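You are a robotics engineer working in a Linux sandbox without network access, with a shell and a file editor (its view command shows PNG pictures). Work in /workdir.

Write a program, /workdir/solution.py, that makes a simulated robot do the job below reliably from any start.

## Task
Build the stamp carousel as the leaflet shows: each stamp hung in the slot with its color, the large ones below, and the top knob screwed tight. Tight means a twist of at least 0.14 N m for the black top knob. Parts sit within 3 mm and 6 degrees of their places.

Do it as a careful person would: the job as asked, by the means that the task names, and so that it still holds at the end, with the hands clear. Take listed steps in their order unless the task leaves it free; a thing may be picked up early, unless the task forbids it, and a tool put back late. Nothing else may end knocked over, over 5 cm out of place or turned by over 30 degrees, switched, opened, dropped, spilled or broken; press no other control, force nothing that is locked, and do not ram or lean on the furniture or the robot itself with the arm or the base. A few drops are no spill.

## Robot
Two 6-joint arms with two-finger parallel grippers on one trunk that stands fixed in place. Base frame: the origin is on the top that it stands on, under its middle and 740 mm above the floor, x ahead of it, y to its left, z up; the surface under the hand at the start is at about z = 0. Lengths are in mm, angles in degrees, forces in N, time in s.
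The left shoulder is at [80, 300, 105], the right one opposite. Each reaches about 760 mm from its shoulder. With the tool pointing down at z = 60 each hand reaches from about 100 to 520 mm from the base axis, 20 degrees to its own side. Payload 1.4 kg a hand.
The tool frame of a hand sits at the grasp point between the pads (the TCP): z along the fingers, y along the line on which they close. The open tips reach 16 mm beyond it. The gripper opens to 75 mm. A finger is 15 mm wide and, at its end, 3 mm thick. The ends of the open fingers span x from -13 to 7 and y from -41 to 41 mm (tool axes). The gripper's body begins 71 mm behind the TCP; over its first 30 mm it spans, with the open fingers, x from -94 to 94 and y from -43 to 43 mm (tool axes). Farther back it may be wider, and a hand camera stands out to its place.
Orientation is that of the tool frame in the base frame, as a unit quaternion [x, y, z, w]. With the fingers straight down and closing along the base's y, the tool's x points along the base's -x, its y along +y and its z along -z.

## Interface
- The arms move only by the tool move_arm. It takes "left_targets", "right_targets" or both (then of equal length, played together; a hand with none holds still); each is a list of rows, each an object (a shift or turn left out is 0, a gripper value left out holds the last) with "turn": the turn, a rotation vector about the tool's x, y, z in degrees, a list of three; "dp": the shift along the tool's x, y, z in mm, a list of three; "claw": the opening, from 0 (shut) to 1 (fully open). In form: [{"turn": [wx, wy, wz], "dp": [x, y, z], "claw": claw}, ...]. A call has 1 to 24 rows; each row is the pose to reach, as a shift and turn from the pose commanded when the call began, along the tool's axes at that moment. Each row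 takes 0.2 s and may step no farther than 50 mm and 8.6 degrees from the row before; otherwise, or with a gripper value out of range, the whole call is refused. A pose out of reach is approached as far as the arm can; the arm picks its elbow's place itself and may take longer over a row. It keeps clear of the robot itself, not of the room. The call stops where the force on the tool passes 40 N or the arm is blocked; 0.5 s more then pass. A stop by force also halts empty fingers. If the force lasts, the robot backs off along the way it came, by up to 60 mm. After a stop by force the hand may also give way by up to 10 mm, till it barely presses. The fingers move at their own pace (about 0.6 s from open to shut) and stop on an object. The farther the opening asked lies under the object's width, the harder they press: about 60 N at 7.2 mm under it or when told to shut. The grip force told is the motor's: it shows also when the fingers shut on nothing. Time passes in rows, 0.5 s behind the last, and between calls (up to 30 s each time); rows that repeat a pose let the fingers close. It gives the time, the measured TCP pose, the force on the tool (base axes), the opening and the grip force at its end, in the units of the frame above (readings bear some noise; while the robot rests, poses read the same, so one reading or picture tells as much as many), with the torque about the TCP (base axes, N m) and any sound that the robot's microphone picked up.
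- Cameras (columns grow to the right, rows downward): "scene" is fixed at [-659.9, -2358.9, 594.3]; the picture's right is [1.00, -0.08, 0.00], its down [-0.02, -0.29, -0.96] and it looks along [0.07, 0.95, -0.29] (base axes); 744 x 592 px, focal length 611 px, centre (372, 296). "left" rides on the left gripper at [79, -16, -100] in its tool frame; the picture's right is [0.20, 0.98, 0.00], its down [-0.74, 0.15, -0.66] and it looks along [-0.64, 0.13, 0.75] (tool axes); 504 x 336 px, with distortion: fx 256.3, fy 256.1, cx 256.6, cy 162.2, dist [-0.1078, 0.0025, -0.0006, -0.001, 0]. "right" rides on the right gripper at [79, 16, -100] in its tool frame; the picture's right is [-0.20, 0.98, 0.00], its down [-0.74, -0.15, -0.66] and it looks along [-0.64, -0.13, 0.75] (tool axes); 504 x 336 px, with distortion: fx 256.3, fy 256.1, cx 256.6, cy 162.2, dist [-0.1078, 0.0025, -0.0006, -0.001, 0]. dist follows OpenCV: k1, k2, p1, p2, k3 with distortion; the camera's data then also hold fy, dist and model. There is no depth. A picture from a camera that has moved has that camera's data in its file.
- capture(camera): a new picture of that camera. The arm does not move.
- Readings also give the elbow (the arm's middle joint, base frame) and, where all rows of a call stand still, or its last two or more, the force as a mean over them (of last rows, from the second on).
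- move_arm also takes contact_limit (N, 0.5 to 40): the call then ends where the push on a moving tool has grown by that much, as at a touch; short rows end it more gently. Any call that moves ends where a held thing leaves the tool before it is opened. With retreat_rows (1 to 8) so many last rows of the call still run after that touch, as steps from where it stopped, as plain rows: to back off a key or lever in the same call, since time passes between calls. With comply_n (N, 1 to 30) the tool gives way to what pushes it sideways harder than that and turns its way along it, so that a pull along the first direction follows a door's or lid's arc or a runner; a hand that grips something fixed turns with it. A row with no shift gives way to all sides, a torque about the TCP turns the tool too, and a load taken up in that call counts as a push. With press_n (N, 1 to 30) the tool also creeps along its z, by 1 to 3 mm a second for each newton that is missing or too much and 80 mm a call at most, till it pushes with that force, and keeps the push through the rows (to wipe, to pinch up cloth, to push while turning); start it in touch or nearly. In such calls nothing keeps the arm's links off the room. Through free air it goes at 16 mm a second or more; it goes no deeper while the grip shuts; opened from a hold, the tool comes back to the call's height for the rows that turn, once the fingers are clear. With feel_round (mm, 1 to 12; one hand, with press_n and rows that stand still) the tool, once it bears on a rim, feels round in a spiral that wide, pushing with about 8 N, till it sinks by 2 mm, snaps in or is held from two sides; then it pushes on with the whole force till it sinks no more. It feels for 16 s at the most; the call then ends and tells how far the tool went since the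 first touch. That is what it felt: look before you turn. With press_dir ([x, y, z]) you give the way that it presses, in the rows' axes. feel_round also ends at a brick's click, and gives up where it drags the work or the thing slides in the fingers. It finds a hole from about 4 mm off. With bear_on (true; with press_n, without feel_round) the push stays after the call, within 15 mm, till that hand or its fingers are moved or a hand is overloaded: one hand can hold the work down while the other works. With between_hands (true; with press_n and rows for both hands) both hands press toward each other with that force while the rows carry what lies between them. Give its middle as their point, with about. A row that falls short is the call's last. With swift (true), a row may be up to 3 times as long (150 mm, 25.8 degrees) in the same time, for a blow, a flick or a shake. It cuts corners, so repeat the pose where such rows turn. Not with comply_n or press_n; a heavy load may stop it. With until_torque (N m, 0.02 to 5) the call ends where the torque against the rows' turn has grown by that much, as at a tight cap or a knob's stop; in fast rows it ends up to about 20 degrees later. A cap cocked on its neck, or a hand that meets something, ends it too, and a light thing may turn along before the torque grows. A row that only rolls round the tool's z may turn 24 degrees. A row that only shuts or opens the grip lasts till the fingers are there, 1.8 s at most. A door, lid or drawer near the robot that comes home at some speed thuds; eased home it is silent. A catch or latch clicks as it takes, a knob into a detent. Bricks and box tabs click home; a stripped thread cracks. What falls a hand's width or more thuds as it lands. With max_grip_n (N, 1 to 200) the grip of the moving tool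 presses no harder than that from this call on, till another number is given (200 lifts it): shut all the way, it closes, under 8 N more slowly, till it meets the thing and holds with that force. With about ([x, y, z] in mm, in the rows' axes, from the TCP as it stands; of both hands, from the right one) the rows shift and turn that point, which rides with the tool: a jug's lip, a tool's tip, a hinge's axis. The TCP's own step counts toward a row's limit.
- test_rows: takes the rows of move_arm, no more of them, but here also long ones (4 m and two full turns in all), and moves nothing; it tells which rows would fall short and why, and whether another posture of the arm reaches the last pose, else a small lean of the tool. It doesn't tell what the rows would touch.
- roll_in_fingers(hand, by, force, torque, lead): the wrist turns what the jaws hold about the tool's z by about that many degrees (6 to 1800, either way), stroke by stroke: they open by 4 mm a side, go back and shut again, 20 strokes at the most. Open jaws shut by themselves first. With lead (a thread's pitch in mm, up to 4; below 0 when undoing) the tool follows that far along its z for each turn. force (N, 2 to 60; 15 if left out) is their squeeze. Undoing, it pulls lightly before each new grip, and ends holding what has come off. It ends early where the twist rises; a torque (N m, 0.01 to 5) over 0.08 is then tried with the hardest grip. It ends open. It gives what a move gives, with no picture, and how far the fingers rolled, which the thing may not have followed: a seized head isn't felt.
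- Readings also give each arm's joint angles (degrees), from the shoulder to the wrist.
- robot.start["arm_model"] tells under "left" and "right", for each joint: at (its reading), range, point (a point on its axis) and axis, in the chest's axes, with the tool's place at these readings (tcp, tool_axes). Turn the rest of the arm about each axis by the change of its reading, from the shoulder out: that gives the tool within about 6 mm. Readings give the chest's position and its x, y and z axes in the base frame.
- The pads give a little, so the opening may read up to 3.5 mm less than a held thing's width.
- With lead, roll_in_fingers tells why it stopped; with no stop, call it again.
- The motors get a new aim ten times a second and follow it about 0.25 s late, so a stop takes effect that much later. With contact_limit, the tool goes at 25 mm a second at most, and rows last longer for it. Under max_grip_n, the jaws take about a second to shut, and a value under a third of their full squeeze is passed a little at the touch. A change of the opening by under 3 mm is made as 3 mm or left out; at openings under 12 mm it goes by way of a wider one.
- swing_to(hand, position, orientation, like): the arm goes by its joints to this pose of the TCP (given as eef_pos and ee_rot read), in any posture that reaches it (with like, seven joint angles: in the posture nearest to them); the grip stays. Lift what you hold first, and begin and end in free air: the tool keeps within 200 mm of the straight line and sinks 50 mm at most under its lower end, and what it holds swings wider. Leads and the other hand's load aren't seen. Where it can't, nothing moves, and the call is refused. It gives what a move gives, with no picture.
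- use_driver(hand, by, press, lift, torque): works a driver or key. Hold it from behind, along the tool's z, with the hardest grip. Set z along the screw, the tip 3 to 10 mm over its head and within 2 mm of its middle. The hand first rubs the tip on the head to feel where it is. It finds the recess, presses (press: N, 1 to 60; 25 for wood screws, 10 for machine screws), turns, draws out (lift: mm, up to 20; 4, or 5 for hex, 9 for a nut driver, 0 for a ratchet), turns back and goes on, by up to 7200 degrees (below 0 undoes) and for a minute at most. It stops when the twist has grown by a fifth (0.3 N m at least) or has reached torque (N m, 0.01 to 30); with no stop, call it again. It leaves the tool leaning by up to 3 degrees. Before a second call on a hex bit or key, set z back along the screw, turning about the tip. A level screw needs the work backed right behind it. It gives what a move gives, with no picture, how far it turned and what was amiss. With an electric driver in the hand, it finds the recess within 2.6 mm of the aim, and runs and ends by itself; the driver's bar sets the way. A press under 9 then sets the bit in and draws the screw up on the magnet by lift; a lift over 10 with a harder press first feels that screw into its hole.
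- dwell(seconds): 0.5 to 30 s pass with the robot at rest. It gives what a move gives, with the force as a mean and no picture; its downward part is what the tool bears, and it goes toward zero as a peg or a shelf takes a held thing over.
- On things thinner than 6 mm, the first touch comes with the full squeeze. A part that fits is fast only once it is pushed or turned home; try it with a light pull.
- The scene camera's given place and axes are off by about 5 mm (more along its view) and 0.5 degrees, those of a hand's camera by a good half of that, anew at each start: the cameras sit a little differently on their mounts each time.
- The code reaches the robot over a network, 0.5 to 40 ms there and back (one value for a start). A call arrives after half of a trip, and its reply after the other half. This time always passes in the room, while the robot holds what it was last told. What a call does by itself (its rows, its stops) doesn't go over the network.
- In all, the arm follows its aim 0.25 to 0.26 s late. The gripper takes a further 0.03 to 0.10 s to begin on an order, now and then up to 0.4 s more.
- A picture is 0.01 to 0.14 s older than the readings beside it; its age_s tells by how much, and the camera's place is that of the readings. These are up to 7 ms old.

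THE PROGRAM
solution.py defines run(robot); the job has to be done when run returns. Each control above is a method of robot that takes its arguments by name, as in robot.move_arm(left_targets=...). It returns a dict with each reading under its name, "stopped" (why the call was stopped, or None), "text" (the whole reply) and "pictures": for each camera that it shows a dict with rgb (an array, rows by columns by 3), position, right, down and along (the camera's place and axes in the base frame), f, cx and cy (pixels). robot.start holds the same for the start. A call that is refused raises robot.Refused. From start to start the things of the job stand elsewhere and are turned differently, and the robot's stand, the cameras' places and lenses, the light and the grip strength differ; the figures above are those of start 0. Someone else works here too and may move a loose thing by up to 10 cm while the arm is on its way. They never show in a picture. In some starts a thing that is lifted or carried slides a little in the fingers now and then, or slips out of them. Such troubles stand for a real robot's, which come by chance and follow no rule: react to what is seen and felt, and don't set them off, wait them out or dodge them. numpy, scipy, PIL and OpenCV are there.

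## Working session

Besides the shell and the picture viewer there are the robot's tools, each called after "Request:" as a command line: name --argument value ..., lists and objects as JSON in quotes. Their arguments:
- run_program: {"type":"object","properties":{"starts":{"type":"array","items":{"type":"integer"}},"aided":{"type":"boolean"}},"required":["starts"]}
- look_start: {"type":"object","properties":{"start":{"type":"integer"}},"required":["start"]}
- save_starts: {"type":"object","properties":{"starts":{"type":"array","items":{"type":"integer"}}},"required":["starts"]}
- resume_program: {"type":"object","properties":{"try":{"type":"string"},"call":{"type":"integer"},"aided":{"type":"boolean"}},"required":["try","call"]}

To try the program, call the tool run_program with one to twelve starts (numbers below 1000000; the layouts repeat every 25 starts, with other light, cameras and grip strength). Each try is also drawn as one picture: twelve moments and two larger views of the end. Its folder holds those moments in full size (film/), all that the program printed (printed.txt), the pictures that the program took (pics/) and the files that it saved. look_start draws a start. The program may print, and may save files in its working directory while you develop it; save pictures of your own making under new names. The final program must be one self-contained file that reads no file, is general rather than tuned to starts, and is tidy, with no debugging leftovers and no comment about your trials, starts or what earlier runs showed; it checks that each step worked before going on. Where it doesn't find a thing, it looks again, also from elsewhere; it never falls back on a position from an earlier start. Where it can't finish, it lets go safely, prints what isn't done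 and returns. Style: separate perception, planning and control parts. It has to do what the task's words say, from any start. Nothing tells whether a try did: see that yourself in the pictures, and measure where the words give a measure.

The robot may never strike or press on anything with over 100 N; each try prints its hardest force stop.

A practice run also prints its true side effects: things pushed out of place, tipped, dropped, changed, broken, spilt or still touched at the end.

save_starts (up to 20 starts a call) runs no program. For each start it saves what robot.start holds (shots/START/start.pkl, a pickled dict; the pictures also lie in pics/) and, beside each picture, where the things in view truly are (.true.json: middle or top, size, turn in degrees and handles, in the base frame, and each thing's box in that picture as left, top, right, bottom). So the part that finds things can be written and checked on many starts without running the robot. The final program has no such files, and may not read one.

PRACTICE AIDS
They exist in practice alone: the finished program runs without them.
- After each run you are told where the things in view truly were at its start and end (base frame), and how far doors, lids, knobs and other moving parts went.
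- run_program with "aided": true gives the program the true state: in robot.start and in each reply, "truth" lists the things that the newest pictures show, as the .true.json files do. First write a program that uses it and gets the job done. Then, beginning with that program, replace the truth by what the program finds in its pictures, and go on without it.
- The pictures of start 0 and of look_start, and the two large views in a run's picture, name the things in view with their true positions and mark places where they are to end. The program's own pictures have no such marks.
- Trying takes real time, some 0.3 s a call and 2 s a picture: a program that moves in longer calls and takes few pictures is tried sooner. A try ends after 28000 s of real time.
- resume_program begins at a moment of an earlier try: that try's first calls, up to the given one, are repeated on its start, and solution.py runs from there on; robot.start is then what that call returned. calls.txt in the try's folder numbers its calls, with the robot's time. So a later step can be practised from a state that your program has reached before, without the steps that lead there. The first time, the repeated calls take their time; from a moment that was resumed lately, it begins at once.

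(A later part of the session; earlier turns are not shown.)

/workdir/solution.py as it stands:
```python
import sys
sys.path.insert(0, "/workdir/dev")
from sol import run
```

```bash
cd /workdir/runs; grep -n "TROUBLE\|STOP" 034_start204/trace.txt | cut -c1-120 | head -8; n=$(grep -n "TROUBLE" 034_start204/trace.txt | head -1 | cut -d: -f1); grep -m1 SURVEY 034_start204/trace.txt | cut -c1-900; sed -n "$((n-12)),$((n+22))p" 034_start204/trace.txt | cut -c1-160
```

```text
187:[378 p95 785s]   TROUBLE row 12 (row 12: the arm would meet the other arm; short by 6.0 mm and 0.0 degrees)
190:[385 p96 795s]   TROUBLE row 13 (row 13: the arm would meet the other arm; short by 8.0 mm and 0.0 degrees)
193:[392 p97 806s]   TROUBLE row 12 (row 12: the arm would meet the other arm; short by 6.0 mm and 0.0 degrees)
196:[399 p98 816s]   TROUBLE row 13 (row 13: the arm would meet the other arm; short by 9.0 mm and 0.0 degrees)
199:[406 p99 827s]   TROUBLE row 12 (row 12: the arm would meet the other arm; short by 3.0 mm and 0.0 degrees)
202:[413 p100 837s]   TROUBLE row 12 (row 12: the arm would meet the other arm; short by 6.0 mm and 0.0 degrees)
205:[420 p101 847s]   TROUBLE row 13 (row 13: the arm would meet the other arm; short by 8.0 mm and 0.0 degrees)
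208:[427 p102 858s]   TROUBLE row 12 (row 12: the arm would meet the other arm; short by 4.0 mm and 0.0 degrees)
[98 p33 206s] SURVEY small wheel[ 393. -428.]30/0.0 large wheel[414.  33.]-1/0.0 foot[ 327. -163.]-0/0.0 small black stamp[ 199. -415.]28/1.0 knob[110. -44.]-1/0.0 long sleeve[ 454. -172.]-1/0.0 short sleeve[ 236. -236.]-5/0.0 collar[ 474. -103.]-1/0.0 small red stamp[ 132. -188.]-41/0.8 large red stamp[280. -18.]-160/0.3 small blue stamp[ 218. -334.]177/3.2 large blue stamp[198. 185.]131/1.1 large purple stamp[ 196. -149.]-19/1.7 large teal stamp[189.  98.]151/0.5 small orange stamp[ 188. -232.]116/0.9 small green stamp[ 162. -370.]25/1.6 small yellow stamp[ 392. -312.]-16/0.9 large green stamp[ 120. -126.]-118/0.7 large orange stamp[153. 268.]92/0.2 large pink stamp[365. 308.]165/1.1 large yellow stamp[466. 216.]41/1.5 []
[362 p92 755s]   held True sup 0.95 n 171 x1 [ 0.1 -0.5  0.3 -0.9  0.5  0.7] label 1.2 yawerr 0 lean 1/1
[362 p92 755s]   wheel True sup 0.89 n 155 x1 [-0.5  1.8 82.5] yaw 152.8 lean 0.6
[362 p92 755s]   slot [  0.5 -36.7   8.8  -0.2   0.7   0.3]
[364 p93 759s]   held True sup 0.64 n 44 x1 [-0.5  0.2  0.5  0.   0.   0. ] label 1.2 yawerr -0 lean 1/2
[364 p93 759s]   wheel True sup 0.90 n 161 x1 [-0.2  1.3 82.8] yaw 152.3 lean 0.5
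[364 p93 759s]   slot [-0.1  0.9  5.  -0.3 -0.4  0.7]
[365 p93 761s]   release at [-32.1 -60.   45.7]
[367 p93 763s]   side look right tilt 42 aside -12
[370 p94 769s]   wheel True sup 0.94 n 126 x1 [-1.5 -0.5 82.1] yaw 152.5 lean 0.5
[370 p94 769s]   hung True sup 0.92 n 212 x1 [ 0.4  1.3  0.2 -0.6  0.1 -0.6] TRUE yaw -1 out -0.7
[370 p94 769s] TAKE right large orange stamp cost 1.8 tilt 33 way 3 ang 0.0 [152.7 268.1   0. ]
[375 p95 778s]   seen sup 0.82 n 110 x10 [ 1.2  0.2  0.5  0.   0.  -1.4] label 0.3
[378 p95 785s]   TROUBLE row 12 (row 12: the arm would meet the other arm; short by 6.0 mm and 0.0 degrees)
[378 p95 785s] TAKE right large orange stamp cost 1.8 tilt 33 way 3 ang 0.0 [152.8 268.1   0. ]
[382 p96 788s]   seen sup 0.79 n 109 x10 [0.9 1.4 0.4 0.  0.  2.3] label 0.3
[385 p96 795s]   TROUBLE row 13 (row 13: the arm would meet the other arm; short by 8.0 mm and 0.0 degrees)
[385 p96 795s] TAKE right large orange stamp cost 1.8 tilt 33 way 3 ang 0.0 [152.8 268.1   0. ]
[389 p97 799s]   seen sup 0.86 n 110 x10 [ 1.   0.7 -0.1  0.   0.   0.1] label 0.3
[392 p97 806s]   TROUBLE row 12 (row 12: the arm would meet the other arm; short by 6.0 mm and 0.0 degrees)
[392 p97 806s] TAKE right large orange stamp cost 1.8 tilt 33 way 3 ang 0.0 [152.7 268.2   0. ]
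[396 p98 809s]   seen sup 0.94 n 110 x10 [ 1.  -1.8 -0.3  0.   0.  -1.6] label 0.3
[399 p98 816s]   TROUBLE row 13 (row 13: the arm would meet the other arm; short by 9.0 mm and 0.0 degrees)
[399 p98 816s] TAKE right large orange stamp cost 1.8 tilt 33 way 3 ang 0.0 [152.6 268.2   0. ]
[403 p99 820s]   seen sup 0.90 n 109 x10 [-0.1 -1.2  0.3  0.   0.  -1.2] label 0.3
[406 p99 827s]   TROUBLE row 12 (row 12: the arm would meet the other arm; short by 3.0 mm and 0.0 degrees)
[406 p99 827s] TAKE right large orange stamp cost 1.8 tilt 33 way 3 ang 0.0 [152.6 268.2   0. ]
[410 p100 830s]   seen sup 0.89 n 110 x10 [ 1.3 -0.3  0.6  0.   0.  -2. ] label 0.3
[413 p100 837s]   TROUBLE row 12 (row 12: the arm would meet the other arm; short by 6.0 mm and 0.0 degrees)
[413 p100 837s] TAKE right large orange stamp cost 1.8 tilt 33 way 3 ang 0.0 [152.7 268.2   0. ]
[417 p101 840s]   seen sup 0.83 n 109 x10 [1.5 0.6 0.5 0.  0.  1.7] label 0.3
[420 p101 847s]   TROUBLE row 13 (row 13: the arm would meet the other arm; short by 8.0 mm and 0.0 degrees)
[420 p101 847s] TAKE right large orange stamp cost 1.8 tilt 33 way 3 ang 0.0 [152.7 268.3   0. ]
[424 p102 851s]   seen sup 0.79 n 109 x10 [ 3.3 -0.1 -1.3  0.   0.  -1.3] label 0.3
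[427 p102 858s]   TROUBLE row 12 (row 12: the arm would meet the other arm; short by 4.0 mm and 0.0 degrees)
[427 p102 858s] TAKE right large orange stamp cost 1.8 tilt 33 way 3 ang 0.0 [152.7 268.3   0. ]
```

```bash
cd /workdir/runs; grep -m1 SURVEY 034_start203/trace.txt | cut -c1-200; n=$(grep -n "sticks" 034_start203/trace.txt | head -1 | cut -d: -f1);  sed -n "$((n-22)),$((n+3))p" 034_start203/trace.txt | cut -c1-150; echo ...; n=$(grep -n "TAKE.*knob" 034_start203/trace.txt | head -1 | cut -d: -f1); tail -n +$n 034_start203/trace.txt | cut -c1-150 | awk 'NR<16 || !/held True/' | head -60
```

```text
[97 p33 193s] SURVEY large wheel[436. 370.]7/0.0 small wheel[419. -34.]21/0.0 foot[342. 132.]2/0.0 long sleeve[470. 138.]6/0.0 knob[ 159. -157.]-1/0.0 small red stamp[154.  19.]-152/1.2 large purple s
[85 p29 164s]   discover 31 0.7 ['large stamp', 'small stamp'] [array([ 315., -170.]), array([145., 217.]), array([193., 326.])]
[85 p29 164s]   close look [ 315.  -170.4   30. ]
[88 p30 180s]   close look [ 315.  -170.4   30. ]
[91 p31 183s]   discover 33 0.7 ['large stamp'] [array([195., 325.]), array([ 455., -318.]), array([558., 145.])]
[91 p31 183s]   close look [195.  324.7  30. ]
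[94 p32 192s]   close look [195.  324.7  30. ]
[97 p33 193s]   discover 35 0.7 [] []
[97 p33 193s]   discover 35 0.58 [] []
[97 p33 193s] SURVEY large wheel[436. 370.]7/0.0 small wheel[419. -34.]21/0.0 foot[342. 132.]2/0.0 long sleeve[470. 138.]6/0.0 knob[ 159. -157.]-1/0.0
[97 p33 193s] TAKE left long sleeve cost 1.0 tilt 60 way 0 ang 0.0 [469.7 138.3   0. ]
[104 p34 210s]   seen sup 0.99 n 111 x1 [-0.2 -1.4  0.1  0.   0.   0.2] label 0.0
[106 p34 215s]   width 20.1
[108 p35 217s]   held True sup 0.98 n 105 x1 [ 0.5  0.4 -0.1 -0.2 -0.  -0.5] label 0.0 
[108 p35 217s] POST left long sleeve cost 0.2 tilt 60 way 0 ang 0.0 [ 0.  0. 18.]
[110 p36 222s]   held True sup 0.99 n 106 x1 [-0.1  0.1 -0.   0.   0.1 -1.5] label 0.0 
[114 p37 229s]   held True sup 1.00 n 104 x1 [-0.7  0.8  0.1  0.2 -0.1  0.7] label 0.0 
[118 p38 237s]   held True sup 0.98 n 104 x1 [ 0.2 -0.2  0.  -0.4 -0.5  0.3] label 0.0 
[122 p39 244s]   held True sup 0.99 n 104 x1 [ 0.1  0.  -0.  -0.1 -0.2  0.7] label 0.0 
[126 p40 252s]   held True sup 0.97 n 104 x1 [ 0.  -0.   0.   0.  -0.2  0.8] label 0.0 
[128 p40 256s]   tapped in [ -2.5  -0.5 198.7]
[131 p40 261s]   caught True [ -2.4   0.2 199.7]
[134 p41 267s]   held True sup 0.92 n 104 x1 [-2.2  3.   0.4  3.2  2.6 -2.4] label 0.0 
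[135 p41 269s]   TROUBLE the long sleeve sticks on the post
[135 p41 269s] POST left long sleeve cost 0.3 tilt 63 way 0 ang 0.0 [ 0.  0. 18.]
[137 p42 273s]   held True sup 0.99 n 104 x1 [ 1.  -1.5 -0.1 -1.4 -0.8  0.5] label 0.0 
[139 p42 277s]   tapped in [ -1.7   0.6 199. ]
...
[798 p183 1585s] TAKE right knob cost 2.0 tilt 46 way 0 ang 0.0 [ 157.9 -157.1    0. ]
[804 p184 1597s]   seen sup 0.84 n 104 x1 [ 0.8 -0.5 -1.7  0.   0.  -2.7] label 0.0
[805 p184 1600s]    STOP stopped in row 10 (right hand): the force on the tool passed its limit at 40 N (the readings are from after the stop) (hand o
[807 p184 1602s]   TROUBLE stopped in row 10 (right hand): the force on the tool passed its limit at 40 N (the readings are from after the stop) (hand
[807 p184 1602s] TAKE right knob cost 2.2 tilt 46 way 0 ang 0.0 [ 157.9 -157.1    0. ]
[811 p185 1608s]   seen sup 0.85 n 104 x1 [ 0.8  1.4 -0.3  0.   0.  -2.4] label 0.0
[813 p185 1613s]   width 28.5
[815 p186 1615s]   held True sup 0.94 n 65 x1 [ 0.7  0.4  1.2 -0.2 -3.4  1.5] label 0.0 
[815 p186 1615s] TABLE right knob cost 5.8 tilt 43 way 0 ang 0.0 [260.  -57.6   0. ]
[817 p187 1619s]   held True sup 0.94 n 65 x1 [ 0.4 -0.1 -0.  -0.1 -0.2 -0.2] label 0.0 
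[819 p187 1624s]   release at [ -80.3 -188.4    0.8]
[822 p188 1628s]   seen sup 0.97 n 100 x1 [ 0.  -0.  -0.7  0.   0.  -2.2] label 0.0
[823 p188 1629s] TAKE right knob cost 1.3 tilt 46 way 0 ang 0.0 [260.6 -56.    0. ]
[827 p189 1634s]   seen sup 0.87 n 104 x1 [-0.2 -1.5 -0.   0.   0.  -1.1] label 0.0
[830 p189 1641s]   width 28.5
[832 p190 1643s] TABLE right knob cost 5.8 tilt 43 way 0 ang 0.0 [260.  -57.6   0. ]
[836 p191 1649s]   release at [ -79.7 -188.4    0.5]
[839 p192 1654s]   seen sup 0.93 n 101 x1 [-0.1  1.6 -0.3  0.   0.  -0.9] label 0.0
[840 p192 1655s] TAKE right knob cost 1.3 tilt 46 way 0 ang 0.0 [261.3 -56.1   0. ]
[844 p193 1660s]   seen sup 0.94 n 104 x1 [ 0.  -1.  -0.3  0.   0.  -0.1] label 0.0
[846 p193 1664s]   width 28.5
[848 p194 1667s] TABLE right knob cost 5.8 tilt 44 way 0 ang 0.0 [260.  -57.7   0. ]
[852 p195 1673s]   release at [ -80.7 -189.1    0.9]
[855 p196 1677s]   seen sup 0.97 n 102 x1 [ 0.5 -0.1 -0.5  0.   0.  -0.3] label 0.0
[856 p196 1678s] TAKE right knob cost 1.3 tilt 46 way 0 ang 0.0 [260.3 -56.8   0. ]
[860 p197 1683s]   seen sup 0.93 n 104 x1 [ 0.3 -0.9 -0.1  0.   0.  -2.2] label 0.0
[862 p197 1688s]   width 28.5
[864 p198 1690s] TABLE right knob cost 5.8 tilt 43 way 0 ang 0.0 [ 260.  -117.7    0. ]
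[868 p199 1697s]   release at [ -78.8 -248.1    1. ]
[871 p200 1701s]   seen sup 0.92 n 99 x1 [ 1.1  0.9 -0.   0.   0.  -0.8] label 0.0
[872 p200 1702s] TAKE right knob cost 1.3 tilt 46 way 0 ang 0.0 [ 262.4 -115.8    0. ]
[876 p201 1707s]   seen sup 0.87 n 104 x1 [-0.1 -1.3  0.1  0.   0.  -1.3] label 0.0
[878 p201 1712s]   width 28.5
[880 p202 1714s] TABLE right knob cost 5.8 tilt 44 way 0 ang 0.0 [260.  -57.8   0. ]
[884 p203 1721s]   release at [ -80.4 -189.     0.9]
[887 p204 1725s]   seen sup 0.94 n 102 x1 [ 0.9  1.6 -0.1  0.   0.   0.6] label 0.0
[888 p204 1727s] TAKE right knob cost 1.3 tilt 46 way 0 ang 0.0 [260.8 -56.8   0. ]
[892 p205 1731s]   seen sup 0.98 n 105 x1 [ 0.1 -1.3 -0.4  0.   0.  -2.9] label 0.0
[894 p205 1736s]   width 28.5
[896 p206 1738s] TABLE right knob cost 5.8 tilt 43 way 0 ang 0.0 [ 260.  -117.8    0. ]
[900 p207 1745s]   release at [ -79.6 -248.7    1.1]
[903 p208 1749s]   seen sup 0.91 n 102 x1 [ 0.7  2.  -0.4  0.   0.  -0.8] label 0.0
[904 p208 1750s] TAKE right knob cost 1.3 tilt 46 way 0 ang 0.0 [ 261.7 -116.4    0. ]
[908 p209 1755s]   seen sup 0.89 n 104 x1 [ 0.2 -1.7 -0.2  0.   0.  -0.8] label 0.0
[910 p209 1760s]   width 28.5
[912 p210 1762s] TABLE right knob cost 6.0 tilt 45 way 0 ang 0.0 [260.  -57.8   0. ]
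[916 p211 1769s]   release at [ -80.6 -188.5    0.7]
[919 p212 1773s]   seen sup 0.94 n 102 x1 [ 1.   0.5 -0.3  0.   0.  -1.2] label 0.0
[920 p212 1774s] TAKE right knob cost 1.3 tilt 46 way 0 ang 0.0 [260.7 -56.3   0. ]
[924 p213 1779s]   seen sup 0.95 n 103 x1 [ 0.5 -2.4 -0.3  0.   0.  -1. ] label 0.0
[926 p213 1784s]   width 28.5
[928 p214 1786s] TABLE right knob cost 5.8 tilt 42 way 0 ang 0.0 [260.  -57.8   0. ]
[932 p215 1793s]   release at [ -79.9 -188.     0.9]
[935 p216 1797s]   seen sup 0.90 n 103 x1 [ 0.1  0.7 -0.1  0.   0.  -1. ] label 0.0
[936 p216 1798s] TAKE right knob cost 1.3 tilt 46 way 0 ang 0.0 [261.4 -55.8   0. ]
[940 p217 1803s]   seen sup 0.90 n 105 x1 [-0.7 -0.3  0.2  0.   0.  -0.4] label 0.0
[942 p217 1808s]   width 28.5
[944 p218 1810s] TABLE right knob cost 5.8 tilt 43 way 0 ang 0.0 [260.  -57.8   0. ]
[948 p219 1816s]   release at [ -79.6 -188.8    0.7]
[951 p220 1820s]   seen sup 0.95 n 101 x1 [ 0.9 -0.3 -0.2  0.   0.  -0.6] label 0.0
```

```bash
cd /workdir; wc -l src/*; cat mk.sh; ls dev; ls runs | tail -8
```

```text
   115 src/a_geometry.py
   124 src/b_arm.py
   169 src/c_parts.py
   207 src/d_view.py
    87 src/e_map.py
   167 src/f_find.py
   319 src/f_scene.py
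   193 src/g_space.py
   459 src/h_plan.py
   169 src/k_control.py
   357 src/l_skills.py
   199 src/m_job.py
  2565 total
#!/bin/bash
# mk.sh final | dev [resume.pkl]
cd /workdir
if [ "$1" = final ]; then cat src/[a-y]_*.py > solution.py; exit; fi
cat src/[a-y]_*.py dev/tail.py > dev/sol.py
echo "RESUME = ${2:+'$2'}${2:+ or }None" >> dev/sol.py

printf 'import sys\nsys.path.insert(0, "/workdir/dev")\nfrom sol import run\n' > solution.py
V5.pkl
__pycache__
an7.py
an7b.py
an7c.py
b1.py
b2.py
b3.py
b4.py
b5.py
body.pkl
body.py
body2.pkl
cal6.pkl
cal6b.pkl
cam.py
drv.py
e3.py
e4.py
e5.py
ed.py
errfit.py
ex.py
fing.pkl
fing.py
fing2.py
gn.py
h1.py
h10.py
h11.py
h2.py
h3.py
h4.py
h5.py
h6.py
h7.py
h8.py
h9.py
kin.py
lib.py
meas.py
mont.py
p1.py
p2.py
p3.py
pv.py
q1.py
rec.py
s1.py
sol.py
t1.py
t10.py
t11.py
t12.py
t13.py
t14.py
t15.py
t16.py
t17.py
t18.py
t19.py
t2.py
t20.py
t21.py
t22.py
t23.py
t3.py
t4.py
t5.py
t6.py
t7.py
t8.py
t9.py
tail.py
tr.sh
trace.txt
v1.py
wheelfit.py
y1.py
y2.py
y3.py
z1.py
z2.py
z3.py
z4.py
z5.py
032_start203
032_start206
032_start207
033_start203
034_start203
034_start204
034_start205
034_start207
```

```bash
cd /workdir; cat src/a_geometry.py src/b_arm.py src/c_parts.py
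```

```text
import copy
import functools
import itertools
from contextlib import contextmanager, suppress
from dataclasses import dataclass, field, replace

import cv2
import numpy as np
from scipy.optimize import linear_sum_assignment
from scipy.spatial.transform import Rotation

# ======================================================================================
# Geometry. Lengths are in mm, angles in degrees; poses are 4 x 4 matrices (or stacks).
# ======================================================================================

RAD = np.pi / 180
UP = np.array([0.0, 0.0, 1.0])


def rot(axis, angle):
    """Rotation matrices about the axis 0, 1 or 2, for one angle or an array of them."""
    angle = np.asarray(angle, float) * RAD
    i, j = (axis + 1) % 3, (axis + 2) % 3
    matrix = np.zeros(angle.shape + (3, 3))
    matrix[..., axis, axis] = 1
    matrix[..., i, i] = matrix[..., j, j] = np.cos(angle)
    matrix[..., j, i] = np.sin(angle)
    matrix[..., i, j] = -np.sin(angle)
    return matrix


def frame(rotation=np.eye(3), position=(0.0, 0.0, 0.0)):
    rotation, position = np.asarray(rotation, float), np.asarray(position, float)
    pose = np.zeros(np.broadcast_shapes(rotation.shape[:-2], position.shape[:-1]) + (4, 4))
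    pose[..., :3, :3] = rotation
    pose[..., :3, 3] = position
    pose[..., 3, 3] = 1
    return pose


def standing(x, y, z=0.0, yaw=0.0):
    return frame(rot(2, yaw), np.stack(np.broadcast_arrays(x, y, z), -1))


def inverse(pose):
    back = np.swapaxes(pose[..., :3, :3], -1, -2)
    return frame(back, -(back @ pose[..., :3, 3:])[..., 0])


def apply(pose, points):
    """Points (n x 3) of a pose's frame in the parent frame, for each pose of a stack."""
    return np.asarray(points, float) @ np.swapaxes(pose[..., :3, :3], -1, -2) + pose[..., None, :3, 3]


def shifted(pose, shift):
    return frame(pose[..., :3, :3], pose[..., :3, 3] + shift)


def from_twist(twist):
    """The pose for a shift and a rotation vector, given as six numbers."""
    return frame(Rotation.from_rotvec(twist[..., 3:], degrees=True).as_matrix(), twist[..., :3])


def to_twist(pose):
    return np.concatenate([pose[..., :3, 3], Rotation.from_matrix(pose[..., :3, :3]).as_rotvec(degrees=True)], -1)


def gap(a, b):
    """Distance and angle between two poses."""
    twist = to_twist(inverse(a) @ b)
    return np.linalg.norm(twist[:3]), np.linalg.norm(twist[3:])


def between(a, b, shares):
    """Poses on the straight way from a to b."""
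    return a @ from_twist(np.outer(shares, to_twist(inverse(a) @ b)))


def heading(vector):
    return np.arctan2(vector[..., 1], vector[..., 0]) / RAD


def direction(angle):
    return rot(2, angle)[..., 0]


def yaw_of(pose):
    return heading(pose[..., :3, 0])


def lean_of(pose):
    return np.arccos(np.clip(pose[..., 2, 2], -1, 1)) / RAD


def wrap(angle, period=360):
    return (angle + period / 2) % period - period / 2


def unit(vectors):
    return vectors / np.maximum(np.linalg.norm(vectors, axis=-1, keepdims=True), 1e-9)


def circle(radius, z=0.0, count=32, centre=(0.0, 0.0)):
    return direction(np.arange(count) * 360 / count) * radius + [centre[0], centre[1], z]


def box(x, y, z):
    return np.array(list(itertools.product(x, y, z)), float)


def column(points):
    """The upright cylinder (x, y, radius, bottom, top) around the points."""
    centre = (points.min(0) + points.max(0)) / 2
    return np.r_[centre[:2], np.linalg.norm(points[:, :2] - centre[:2], axis=1).max(),
                 points[:, 2].min(), points[:, 2].max()]


# ======================================================================================
# The arms. Joints are counted so that both arms are alike, each in the frame of its base.
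# ======================================================================================

SIDES = {"left": 1, "right": -1}
JOINT_LOW = np.array([-148.0, -88.0, 2.0, -88.0, -88.0, -118.0])
JOINT_HIGH = np.array([148.0, 118.0, 175.0, 88.0, 88.0, 118.0])
JOINT_LEVERS = np.array([7, 7, 6, 4, 4, 2.5])
SHOULDER = np.array([20.0, 0.0, 105.0])
UPPER_ARM, FOREARM, FOREARM_BEND, WRIST = 264.0, 252.24, 13.76, 74.0
TOOL_OFFSET = np.array([44.0, 0.0, 166.3])
FULL_OPENING, SHUT = 75.0, 3.0
# A finger, layer by layer in the tool's frame: z, its least x and its thickness.
FINGER = np.array([(-64, -56, 26), (-45, -58, 21.5), (-12, -29, 7.5), (1.5, -17, 5.2), (16, -3, 2.7)])
FINGER_EDGE = 7.5


def arm_base(hand):
    return standing(60.0, 300.0 * SIDES[hand])


def links(joints):
    """The shoulder, elbow, forearm's end and wrist, and the pose of the tool."""
    q = np.moveaxis(np.asarray(joints, float), -1, 0)
    swivel = rot(2, q[0])
    palm = swivel @ rot(1, q[1] + q[2] + q[3])
    shoulder = swivel @ SHOULDER
    elbow = shoulder + (swivel @ rot(1, q[1]))[..., 2] * UPPER_ARM
    knuckle = elbow + (swivel @ rot(1, q[1] + q[2] - FOREARM_BEND))[..., 2] * FOREARM
    wrist = knuckle + palm[..., 2] * WRIST
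    rotation = palm @ rot(0, q[4]) @ rot(2, q[5])
    return np.stack([shoulder, elbow, knuckle, wrist], -2), frame(rotation, wrist + rotation @ TOOL_OFFSET)


def solve_joints(pose):
    """The joints for a pose of the tool, elbow up; NaN where the arm is too short."""
    wrist = pose[..., :3, 3] - pose[..., :3, :3] @ TOOL_OFFSET
    swivel = heading(wrist)
    turn = rot(2, -swivel) @ pose[..., :3, :3]
    pitch = np.arctan2(turn[..., 0, 2], turn[..., 2, 2]) / RAD % 360
    out = np.hypot(wrist[..., 0], wrist[..., 1]) - SHOULDER[0] - WRIST * np.sin(pitch * RAD)
    up = wrist[..., 2] - SHOULDER[2] - WRIST * np.cos(pitch * RAD)
    cosine = (out ** 2 + up ** 2 - UPPER_ARM ** 2 - FOREARM ** 2) / (2 * UPPER_ARM * FOREARM)
    bend = np.arccos(np.where(abs(cosine) < 1, cosine, np.nan))
    lift = (np.arctan2(out, up) - np.arctan2(FOREARM * np.sin(bend), UPPER_ARM + FOREARM * cosine)) / RAD
    elbow = bend / RAD + FOREARM_BEND
    sway = np.arcsin(np.clip(-turn[..., 1, 2], -1, 1)) / RAD
    roll = np.arctan2(turn[..., 1, 0], turn[..., 1, 1]) / RAD
    return np.stack([swivel, lift, elbow, pitch - lift - elbow, sway, roll], -1)


def joint_room(joints):
    """How far the joints are from their nearest limit; negative where there is no solution."""
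    return np.nan_to_num(np.minimum(joints - JOINT_LOW, JOINT_HIGH - joints).min(-1), nan=-90)


def gravity_load(joints, own=1.0, payload=0.0):
    """The torque in N m on each joint from the arm's own weight and from a payload in kg."""
    points, tool = links(joints)
    shoulder, elbow, knuckle, wrist = np.moveaxis(points, -2, 0)
    weights = [((shoulder + elbow) / 2, 1.2), ((elbow + knuckle) / 2, 1.0), (knuckle, 0.4), (wrist, 0.4),
               (wrist + 60 * tool[..., :3, 2], 0.6)]
    weights = [(centre, own * mass) for centre, mass in weights] + [(tool[..., :3, 3], payload)]
    pitch_axis = rot(2, joints[..., 0])[..., 1]
    sway_axis = np.cross(pitch_axis, wrist - knuckle) / WRIST
    load = np.zeros(joints.shape)
    for joint, pivot, axis, first in ((1, shoulder, pitch_axis, 0), (2, elbow, pitch_axis, 1),
                                      (3, knuckle, pitch_axis, 3), (4, wrist, sway_axis, 4)):
        moment = sum((centre - pivot) * mass for centre, mass in weights[first:]) * 9.81e-3
        load[..., joint] = moment[..., 0] * axis[..., 1] - moment[..., 1] * axis[..., 0]
    return load


def finger_hulls(opening):
    corners = np.array([corner for z, back, thick in FINGER for corner in
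                        ((back, 0, z), (back, 3, z), (FINGER_EDGE, 0, z), (FINGER_EDGE, thick, z))])
    return [(corners + [0, opening / 2, 0]) * [1, side, 1] for side in (-1, 1)]


def tool_pose(position, yaw, tilt):
    """The tool pointing down, then tilted toward the heading yaw; the jaws close level."""
    return frame(rot(2, yaw) @ rot(1, 180 - np.asarray(tilt, float)), position)


class ArmModel:
    """Where the tool and its camera truly are for given readings of the joints."""

    BASE, OFFSET, FLEX, PLAY, MOUNT = (slice(start, start + 6) for start in range(0, 30, 6))
    USUAL = np.r_[np.zeros(12), 0, 0.04, 0.04, 0.3, 0.75, 0, -0.18, -0.05, -0.05, -0.05, -0.14, -0.1, np.zeros(6)]
    SPREAD = np.r_[15, 10, 5, 1.5, 1.5, 0.01, 2, 2, 2, 4, 3, 3, 0.001, 0.03, 0.03, 0.3, 0.4, 0.001,
                   0.08, 0.06, 0.06, 0.08, 0.08, 0.08, 2.5, 2.5, 2.5, 0.4, 0.4, 0.4]

    def __init__(self, hand, errors=USUAL):
        self.hand = hand
        self.revise(errors)

    def revise(self, errors):
        side = SIDES[self.hand]
        axes = np.c_[[0.203 * side, 0.979, 0], [-0.739, 0.152 * side, -0.656], [-0.642, 0.134 * side, 0.755]]
        mount = frame(Rotation.from_matrix(axes).as_matrix(), [79, -16 * side, -100])
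        self.errors = errors
        self.base = arm_base(self.hand) @ from_twist(errors[self.BASE])
        self.mount = mount @ from_twist(errors[self.MOUNT])

    def _slip(self, joints, sense):
        errors = self.errors
        return errors[self.OFFSET] + errors[self.FLEX] * gravity_load(joints) + errors[self.PLAY] * sense

    def links(self, joints, sense=0.0):
        """sense is, for each joint, the way that its motor last pushed (-1 to 1)."""
        points, tool = links(joints + self._slip(joints, sense))
        return apply(self.base, points), self.base @ tool

    def tool(self, joints, sense=0.0):
        return self.links(joints, sense)[1]

    def camera(self, joints, sense=0.0):
        return self.tool(joints, sense) @ self.mount

    def joints(self, pose, sense=0.0):
        true = solve_joints(inverse(self.base) @ pose)
        return true - self._slip(true - self.errors[self.OFFSET], sense)


# ======================================================================================
# The kit. A part's frame is on its axis, in its underside, with z up.
# ======================================================================================

@dataclass
class Solid:
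    """A convex piece of a part. One without paint only hides what is behind it."""
    points: np.ndarray
    paint: str

    def may_hide(self, other, eye):
        """Pieces are stacked along z, so the one on the eye's side of their border is in front."""
        low, high = self.points[:, 2].min(), self.points[:, 2].max()
        if low >= other.points[:, 2].max() - 0.01:
            return eye[2] > low
        return high <= other.points[:, 2].min() + 0.01 and eye[2] < high


@dataclass
class Mark:
    """An edge on a face: its points, the way out of its paint and the way the face looks."""
    points: np.ndarray
    outward: np.ndarray
    facing: np.ndarray
    paint: str


@dataclass
class Shape:
    """What can be seen of a part, the middle of its most striking piece, and what else is in the way."""
    solids: list
    marks: list
    middle: float
    discs: list = field(default_factory=list)

    @property
    def bulk(self):
        return [solid.points for solid in self.solids] + self.discs

    @property
    def points(self):
        return np.concatenate(self.bulk)

    def cloud(self):
        """Points all through the part, near enough together to stand for it in tests of room."""
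        points = np.concatenate([(share * hull[:, None] + (1 - share) * hull).reshape(-1, 3)
                                 for share in (1, 0.75, 0.5) for hull in self.bulk])
        return points[np.unique(points // max(9, self.radius / 5), axis=0, return_index=True)[1]]

    @property
    def radius(self):
        return np.linalg.norm(self.points[:, :2], axis=1).max()


def turned(paint, *rings, count=32):
    """A convex solid of revolution through the (radius, z) rings."""
    return Solid(np.concatenate([circle(radius, z, count) for radius, z in rings]), paint)


def ring(paint, radius, z, count=16, centre=(0.0, 0.0)):
    return Mark(circle(radius, z, count, centre), circle(1, 0, count), np.tile(UP, (count, 1)), paint)


def face_mark(paint, points, outward, facing):
    return Mark(points, *(np.tile(np.array(way, float), (len(points), 1)) for way in (outward, facing)), paint)


NECK, RUBBER_TOP, BLOCK_TOP, FLARE_TOP = 4.2, 3.0, 15.15, 21.0
BORE, PLATE_TOP, HUB_RADIUS, HUB_TOP = 4.5, 4.0, 12.0, 30.0
SLOT_HALF_WIDTH, SLOT_DEPTH, SEAT_INSET, DOT_RADIUS, DOT_INSET = 5.25, 23.25, 18.0, 8.5, 40.5
FOOT_RADIUS, FOOT_TOP, POST_RADIUS, POST_TOP, KNOB_START, PITCH = 60.0, 18.0, 4.0, 208.0, 204.0, 1.25


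def stamp_shape(half_length, half_width, head_radius, head_bottom, close=False):
    """A stamp with its label toward -y. Only close pictures tell the rubber and the label from the block."""
    def slab(paint, inset, *heights):
        return Solid(box(np.array([-1, 1]) * (half_length - 0.6 * inset), np.array([-1, 1]) * (half_width - inset),
                         heights), paint)

    top, end, face = head_bottom + 18.8, half_length - 1.65, [-half_width]
    handle = [turned("handle", (7.35, BLOCK_TOP), (NECK, FLARE_TOP)),
              turned("handle", (NECK, FLARE_TOP), (NECK, head_bottom)),
              turned("handle", (head_radius, head_bottom), (head_radius, top - 5.2),
                     (0.78 * head_radius, top - 1.7), (0.65 * head_radius, top))]
    if not close:
        return Shape([slab("wood", 0, 0, BLOCK_TOP)] + handle, [], head_bottom + 8)
    along, upward = np.linspace(1.3 - end, end - 1.3, int(half_length)), np.linspace(5.5, 11, 5)
    label = [face_mark("label", points, outward, (0, -1, 0)) for points, outward in (
        (box(along, face, [13.0]), UP), (box(along, face, [3.9]), -UP),
        (box([end], face, upward), (1, 0, 0)), (box([-end], face, upward), (-1, 0, 0)))]
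    return Shape([slab("rubber", 0.7, 0, RUBBER_TOP), slab("wood", 0, RUBBER_TOP, BLOCK_TOP)] + handle, label,
                 head_bottom + 8)


def wheel_shape(radius, slots):
    marks = [ring("bore", BORE, HUB_TOP), ring("plate", HUB_RADIUS, HUB_TOP, 24)]
    rim = direction(np.linspace(9, 360 / slots - 9, 12))
    flank = np.linspace(radius - SLOT_DEPTH + 5, radius - 7, 5)
    edges = np.concatenate([rim * radius, box(flank, [-SLOT_HALF_WIDTH], [0]), box(flank, [SLOT_HALF_WIDTH], [0]),
                            box([radius - SLOT_DEPTH], (-1.5, 0, 1.5), [0])]) + PLATE_TOP * UP
    outward = np.concatenate([rim, [[0, 1, 0]] * 5, [[0, -1, 0]] * 5, [[1, 0, 0]] * 3])
    for turn in rot(2, np.arange(slots) * 360 / slots):
        marks.append(ring("dot", DOT_RADIUS, PLATE_TOP, 16, turn[:2, 0] * (radius - DOT_INSET)))
        marks.append(Mark(edges @ turn.T, outward @ turn.T, np.tile(UP, (len(edges), 1)), "plate"))
    plate = turned("", (radius, 0), (radius, PLATE_TOP), (0.7 * radius, 0), (0.4 * radius, 0)).points
    return Shape([turned("", (HUB_RADIUS, PLATE_TOP), (HUB_RADIUS, HUB_TOP - 0.1))], marks, PLATE_TOP, [plate])


def tube_shape(paint, radius, height):
    return Shape([turned(paint, (radius, 0), (radius, height))], [ring("bore", BORE, height)], 0.6 * height)


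STAMPS = {"large stamp": (18.5, 10.15, 11.2, 43.7), "small stamp": (12.1, 8.1, 9.25, 37.7)}
WHEELS = {"large wheel": (88.0, 8), "small wheel": (70.0, 6)}
SHAPES = {**{kind: stamp_shape(*sizes) for kind, sizes in STAMPS.items()},
          **{kind: wheel_shape(*sizes) for kind, sizes in WHEELS.items()},
          "long sleeve": tube_shape("walnut", 11, 65), "short sleeve": tube_shape("walnut", 11, 45),
          "collar": tube_shape("brass", 14, 8),
          "knob": Shape([turned("black", (9, 0), (9, 15)), turned("black", (15, 15), (15, 26.3), (11.4, 29.3))], [], 22),
          "foot": Shape([turned("iron", (FOOT_RADIUS, 0), (FOOT_RADIUS, 8.4), (54, 10), (12, FOOT_TOP), count=64)],
                        [], 8, [turned("", (POST_RADIUS, FOOT_TOP), (POST_RADIUS, POST_TOP)).points])}
CLOSE_SHAPES = {**SHAPES, **{kind: stamp_shape(*sizes, close=True) for kind, sizes in STAMPS.items()}}
COLORS = {"red": (178, 50, 43), "orange": (211, 110, 36), "yellow": (211, 175, 41), "green": (67, 139, 65),
          "blue": (56, 84, 182), "teal": (50, 165, 160), "purple": (112, 66, 158), "pink": (229, 146, 177),
          "black": (40, 40, 40)}
LARGE_COLORS = ("red", "orange", "yellow", "green", "blue", "teal", "purple", "pink")
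SMALL_COLORS = ("red", "orange", "yellow", "green", "blue", "black")
PALETTES = {"large stamp": LARGE_COLORS, "large wheel": LARGE_COLORS,
            "small stamp": SMALL_COLORS, "small wheel": SMALL_COLORS}
COUNTS = {kind: len(PALETTES[kind]) if kind in STAMPS else 1 for kind in SHAPES}
# The leaflet: what goes on the post, in order, at which height, and which stamps a wheel carries.
SEATS = {"long sleeve": 18.0, "large wheel": 83.0, "short sleeve": 113.0, "small wheel": 158.0,
         "collar": 188.0, "knob": 196.0}
CARRIES = {"large wheel": "large stamp", "small wheel": "small stamp"}


def toppled(kind, spin, balance):
    """A part on its side with its middle over the origin: turned by spin about its axis, then tipped
    until the point of its axis at the height balance is as low as it gets."""
    shape = SHAPES[kind]
    poses = frame(rot(1, np.arange(60, 120, 0.5)) @ rot(2, spin)) @ standing(0, 0, -shape.middle)
    poses = shifted(poses, -apply(poses, shape.points)[..., 2].min(1)[:, None] * UP)
    return poses[np.argmin(apply(poses, [balance * UP])[:, 0, 2])]


LYING = {**{kind: [toppled(kind, spin, 24) for spin in (0, 90)] for kind in STAMPS},
         **{kind: [toppled(kind, 0, 24)] for kind in ("long sleeve", "short sleeve")},
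         "knob": [toppled("knob", 0, balance) for balance in (10, 20)]}


def rests_of(kind):
    """The ways in which a part can rest on the table, the two upright ones first."""
    return [rest @ turn for rest in [np.eye(4), *LYING.get(kind, ())] for turn in standing(0, 0, 0, [0, 180])]


def slot_pose(wheel, angle, out=0.0, up=0.0):
    """A stamp in the frame of a wheel of this kind: in the slot at that angle, its label outward."""
    radius, head_bottom = WHEELS[wheel][0], STAMPS[CARRIES[wheel]][3]
    return standing(0, 0, 0, angle) @ standing(radius - SEAT_INSET + out, 0, PLATE_TOP - head_bottom + up, 90)


def hung_shape(wheel, out=0.0, up=0.0):
    """A stamp at its slot, with the plate that hides some of it."""
    stamp = CLOSE_SHAPES[CARRIES[wheel]]
    plate = Solid(apply(inverse(slot_pose(wheel, 0, out, up)), SHAPES[wheel].discs[0]), "")
    return Shape(stamp.solids + [plate], stamp.marks, stamp.middle)
```

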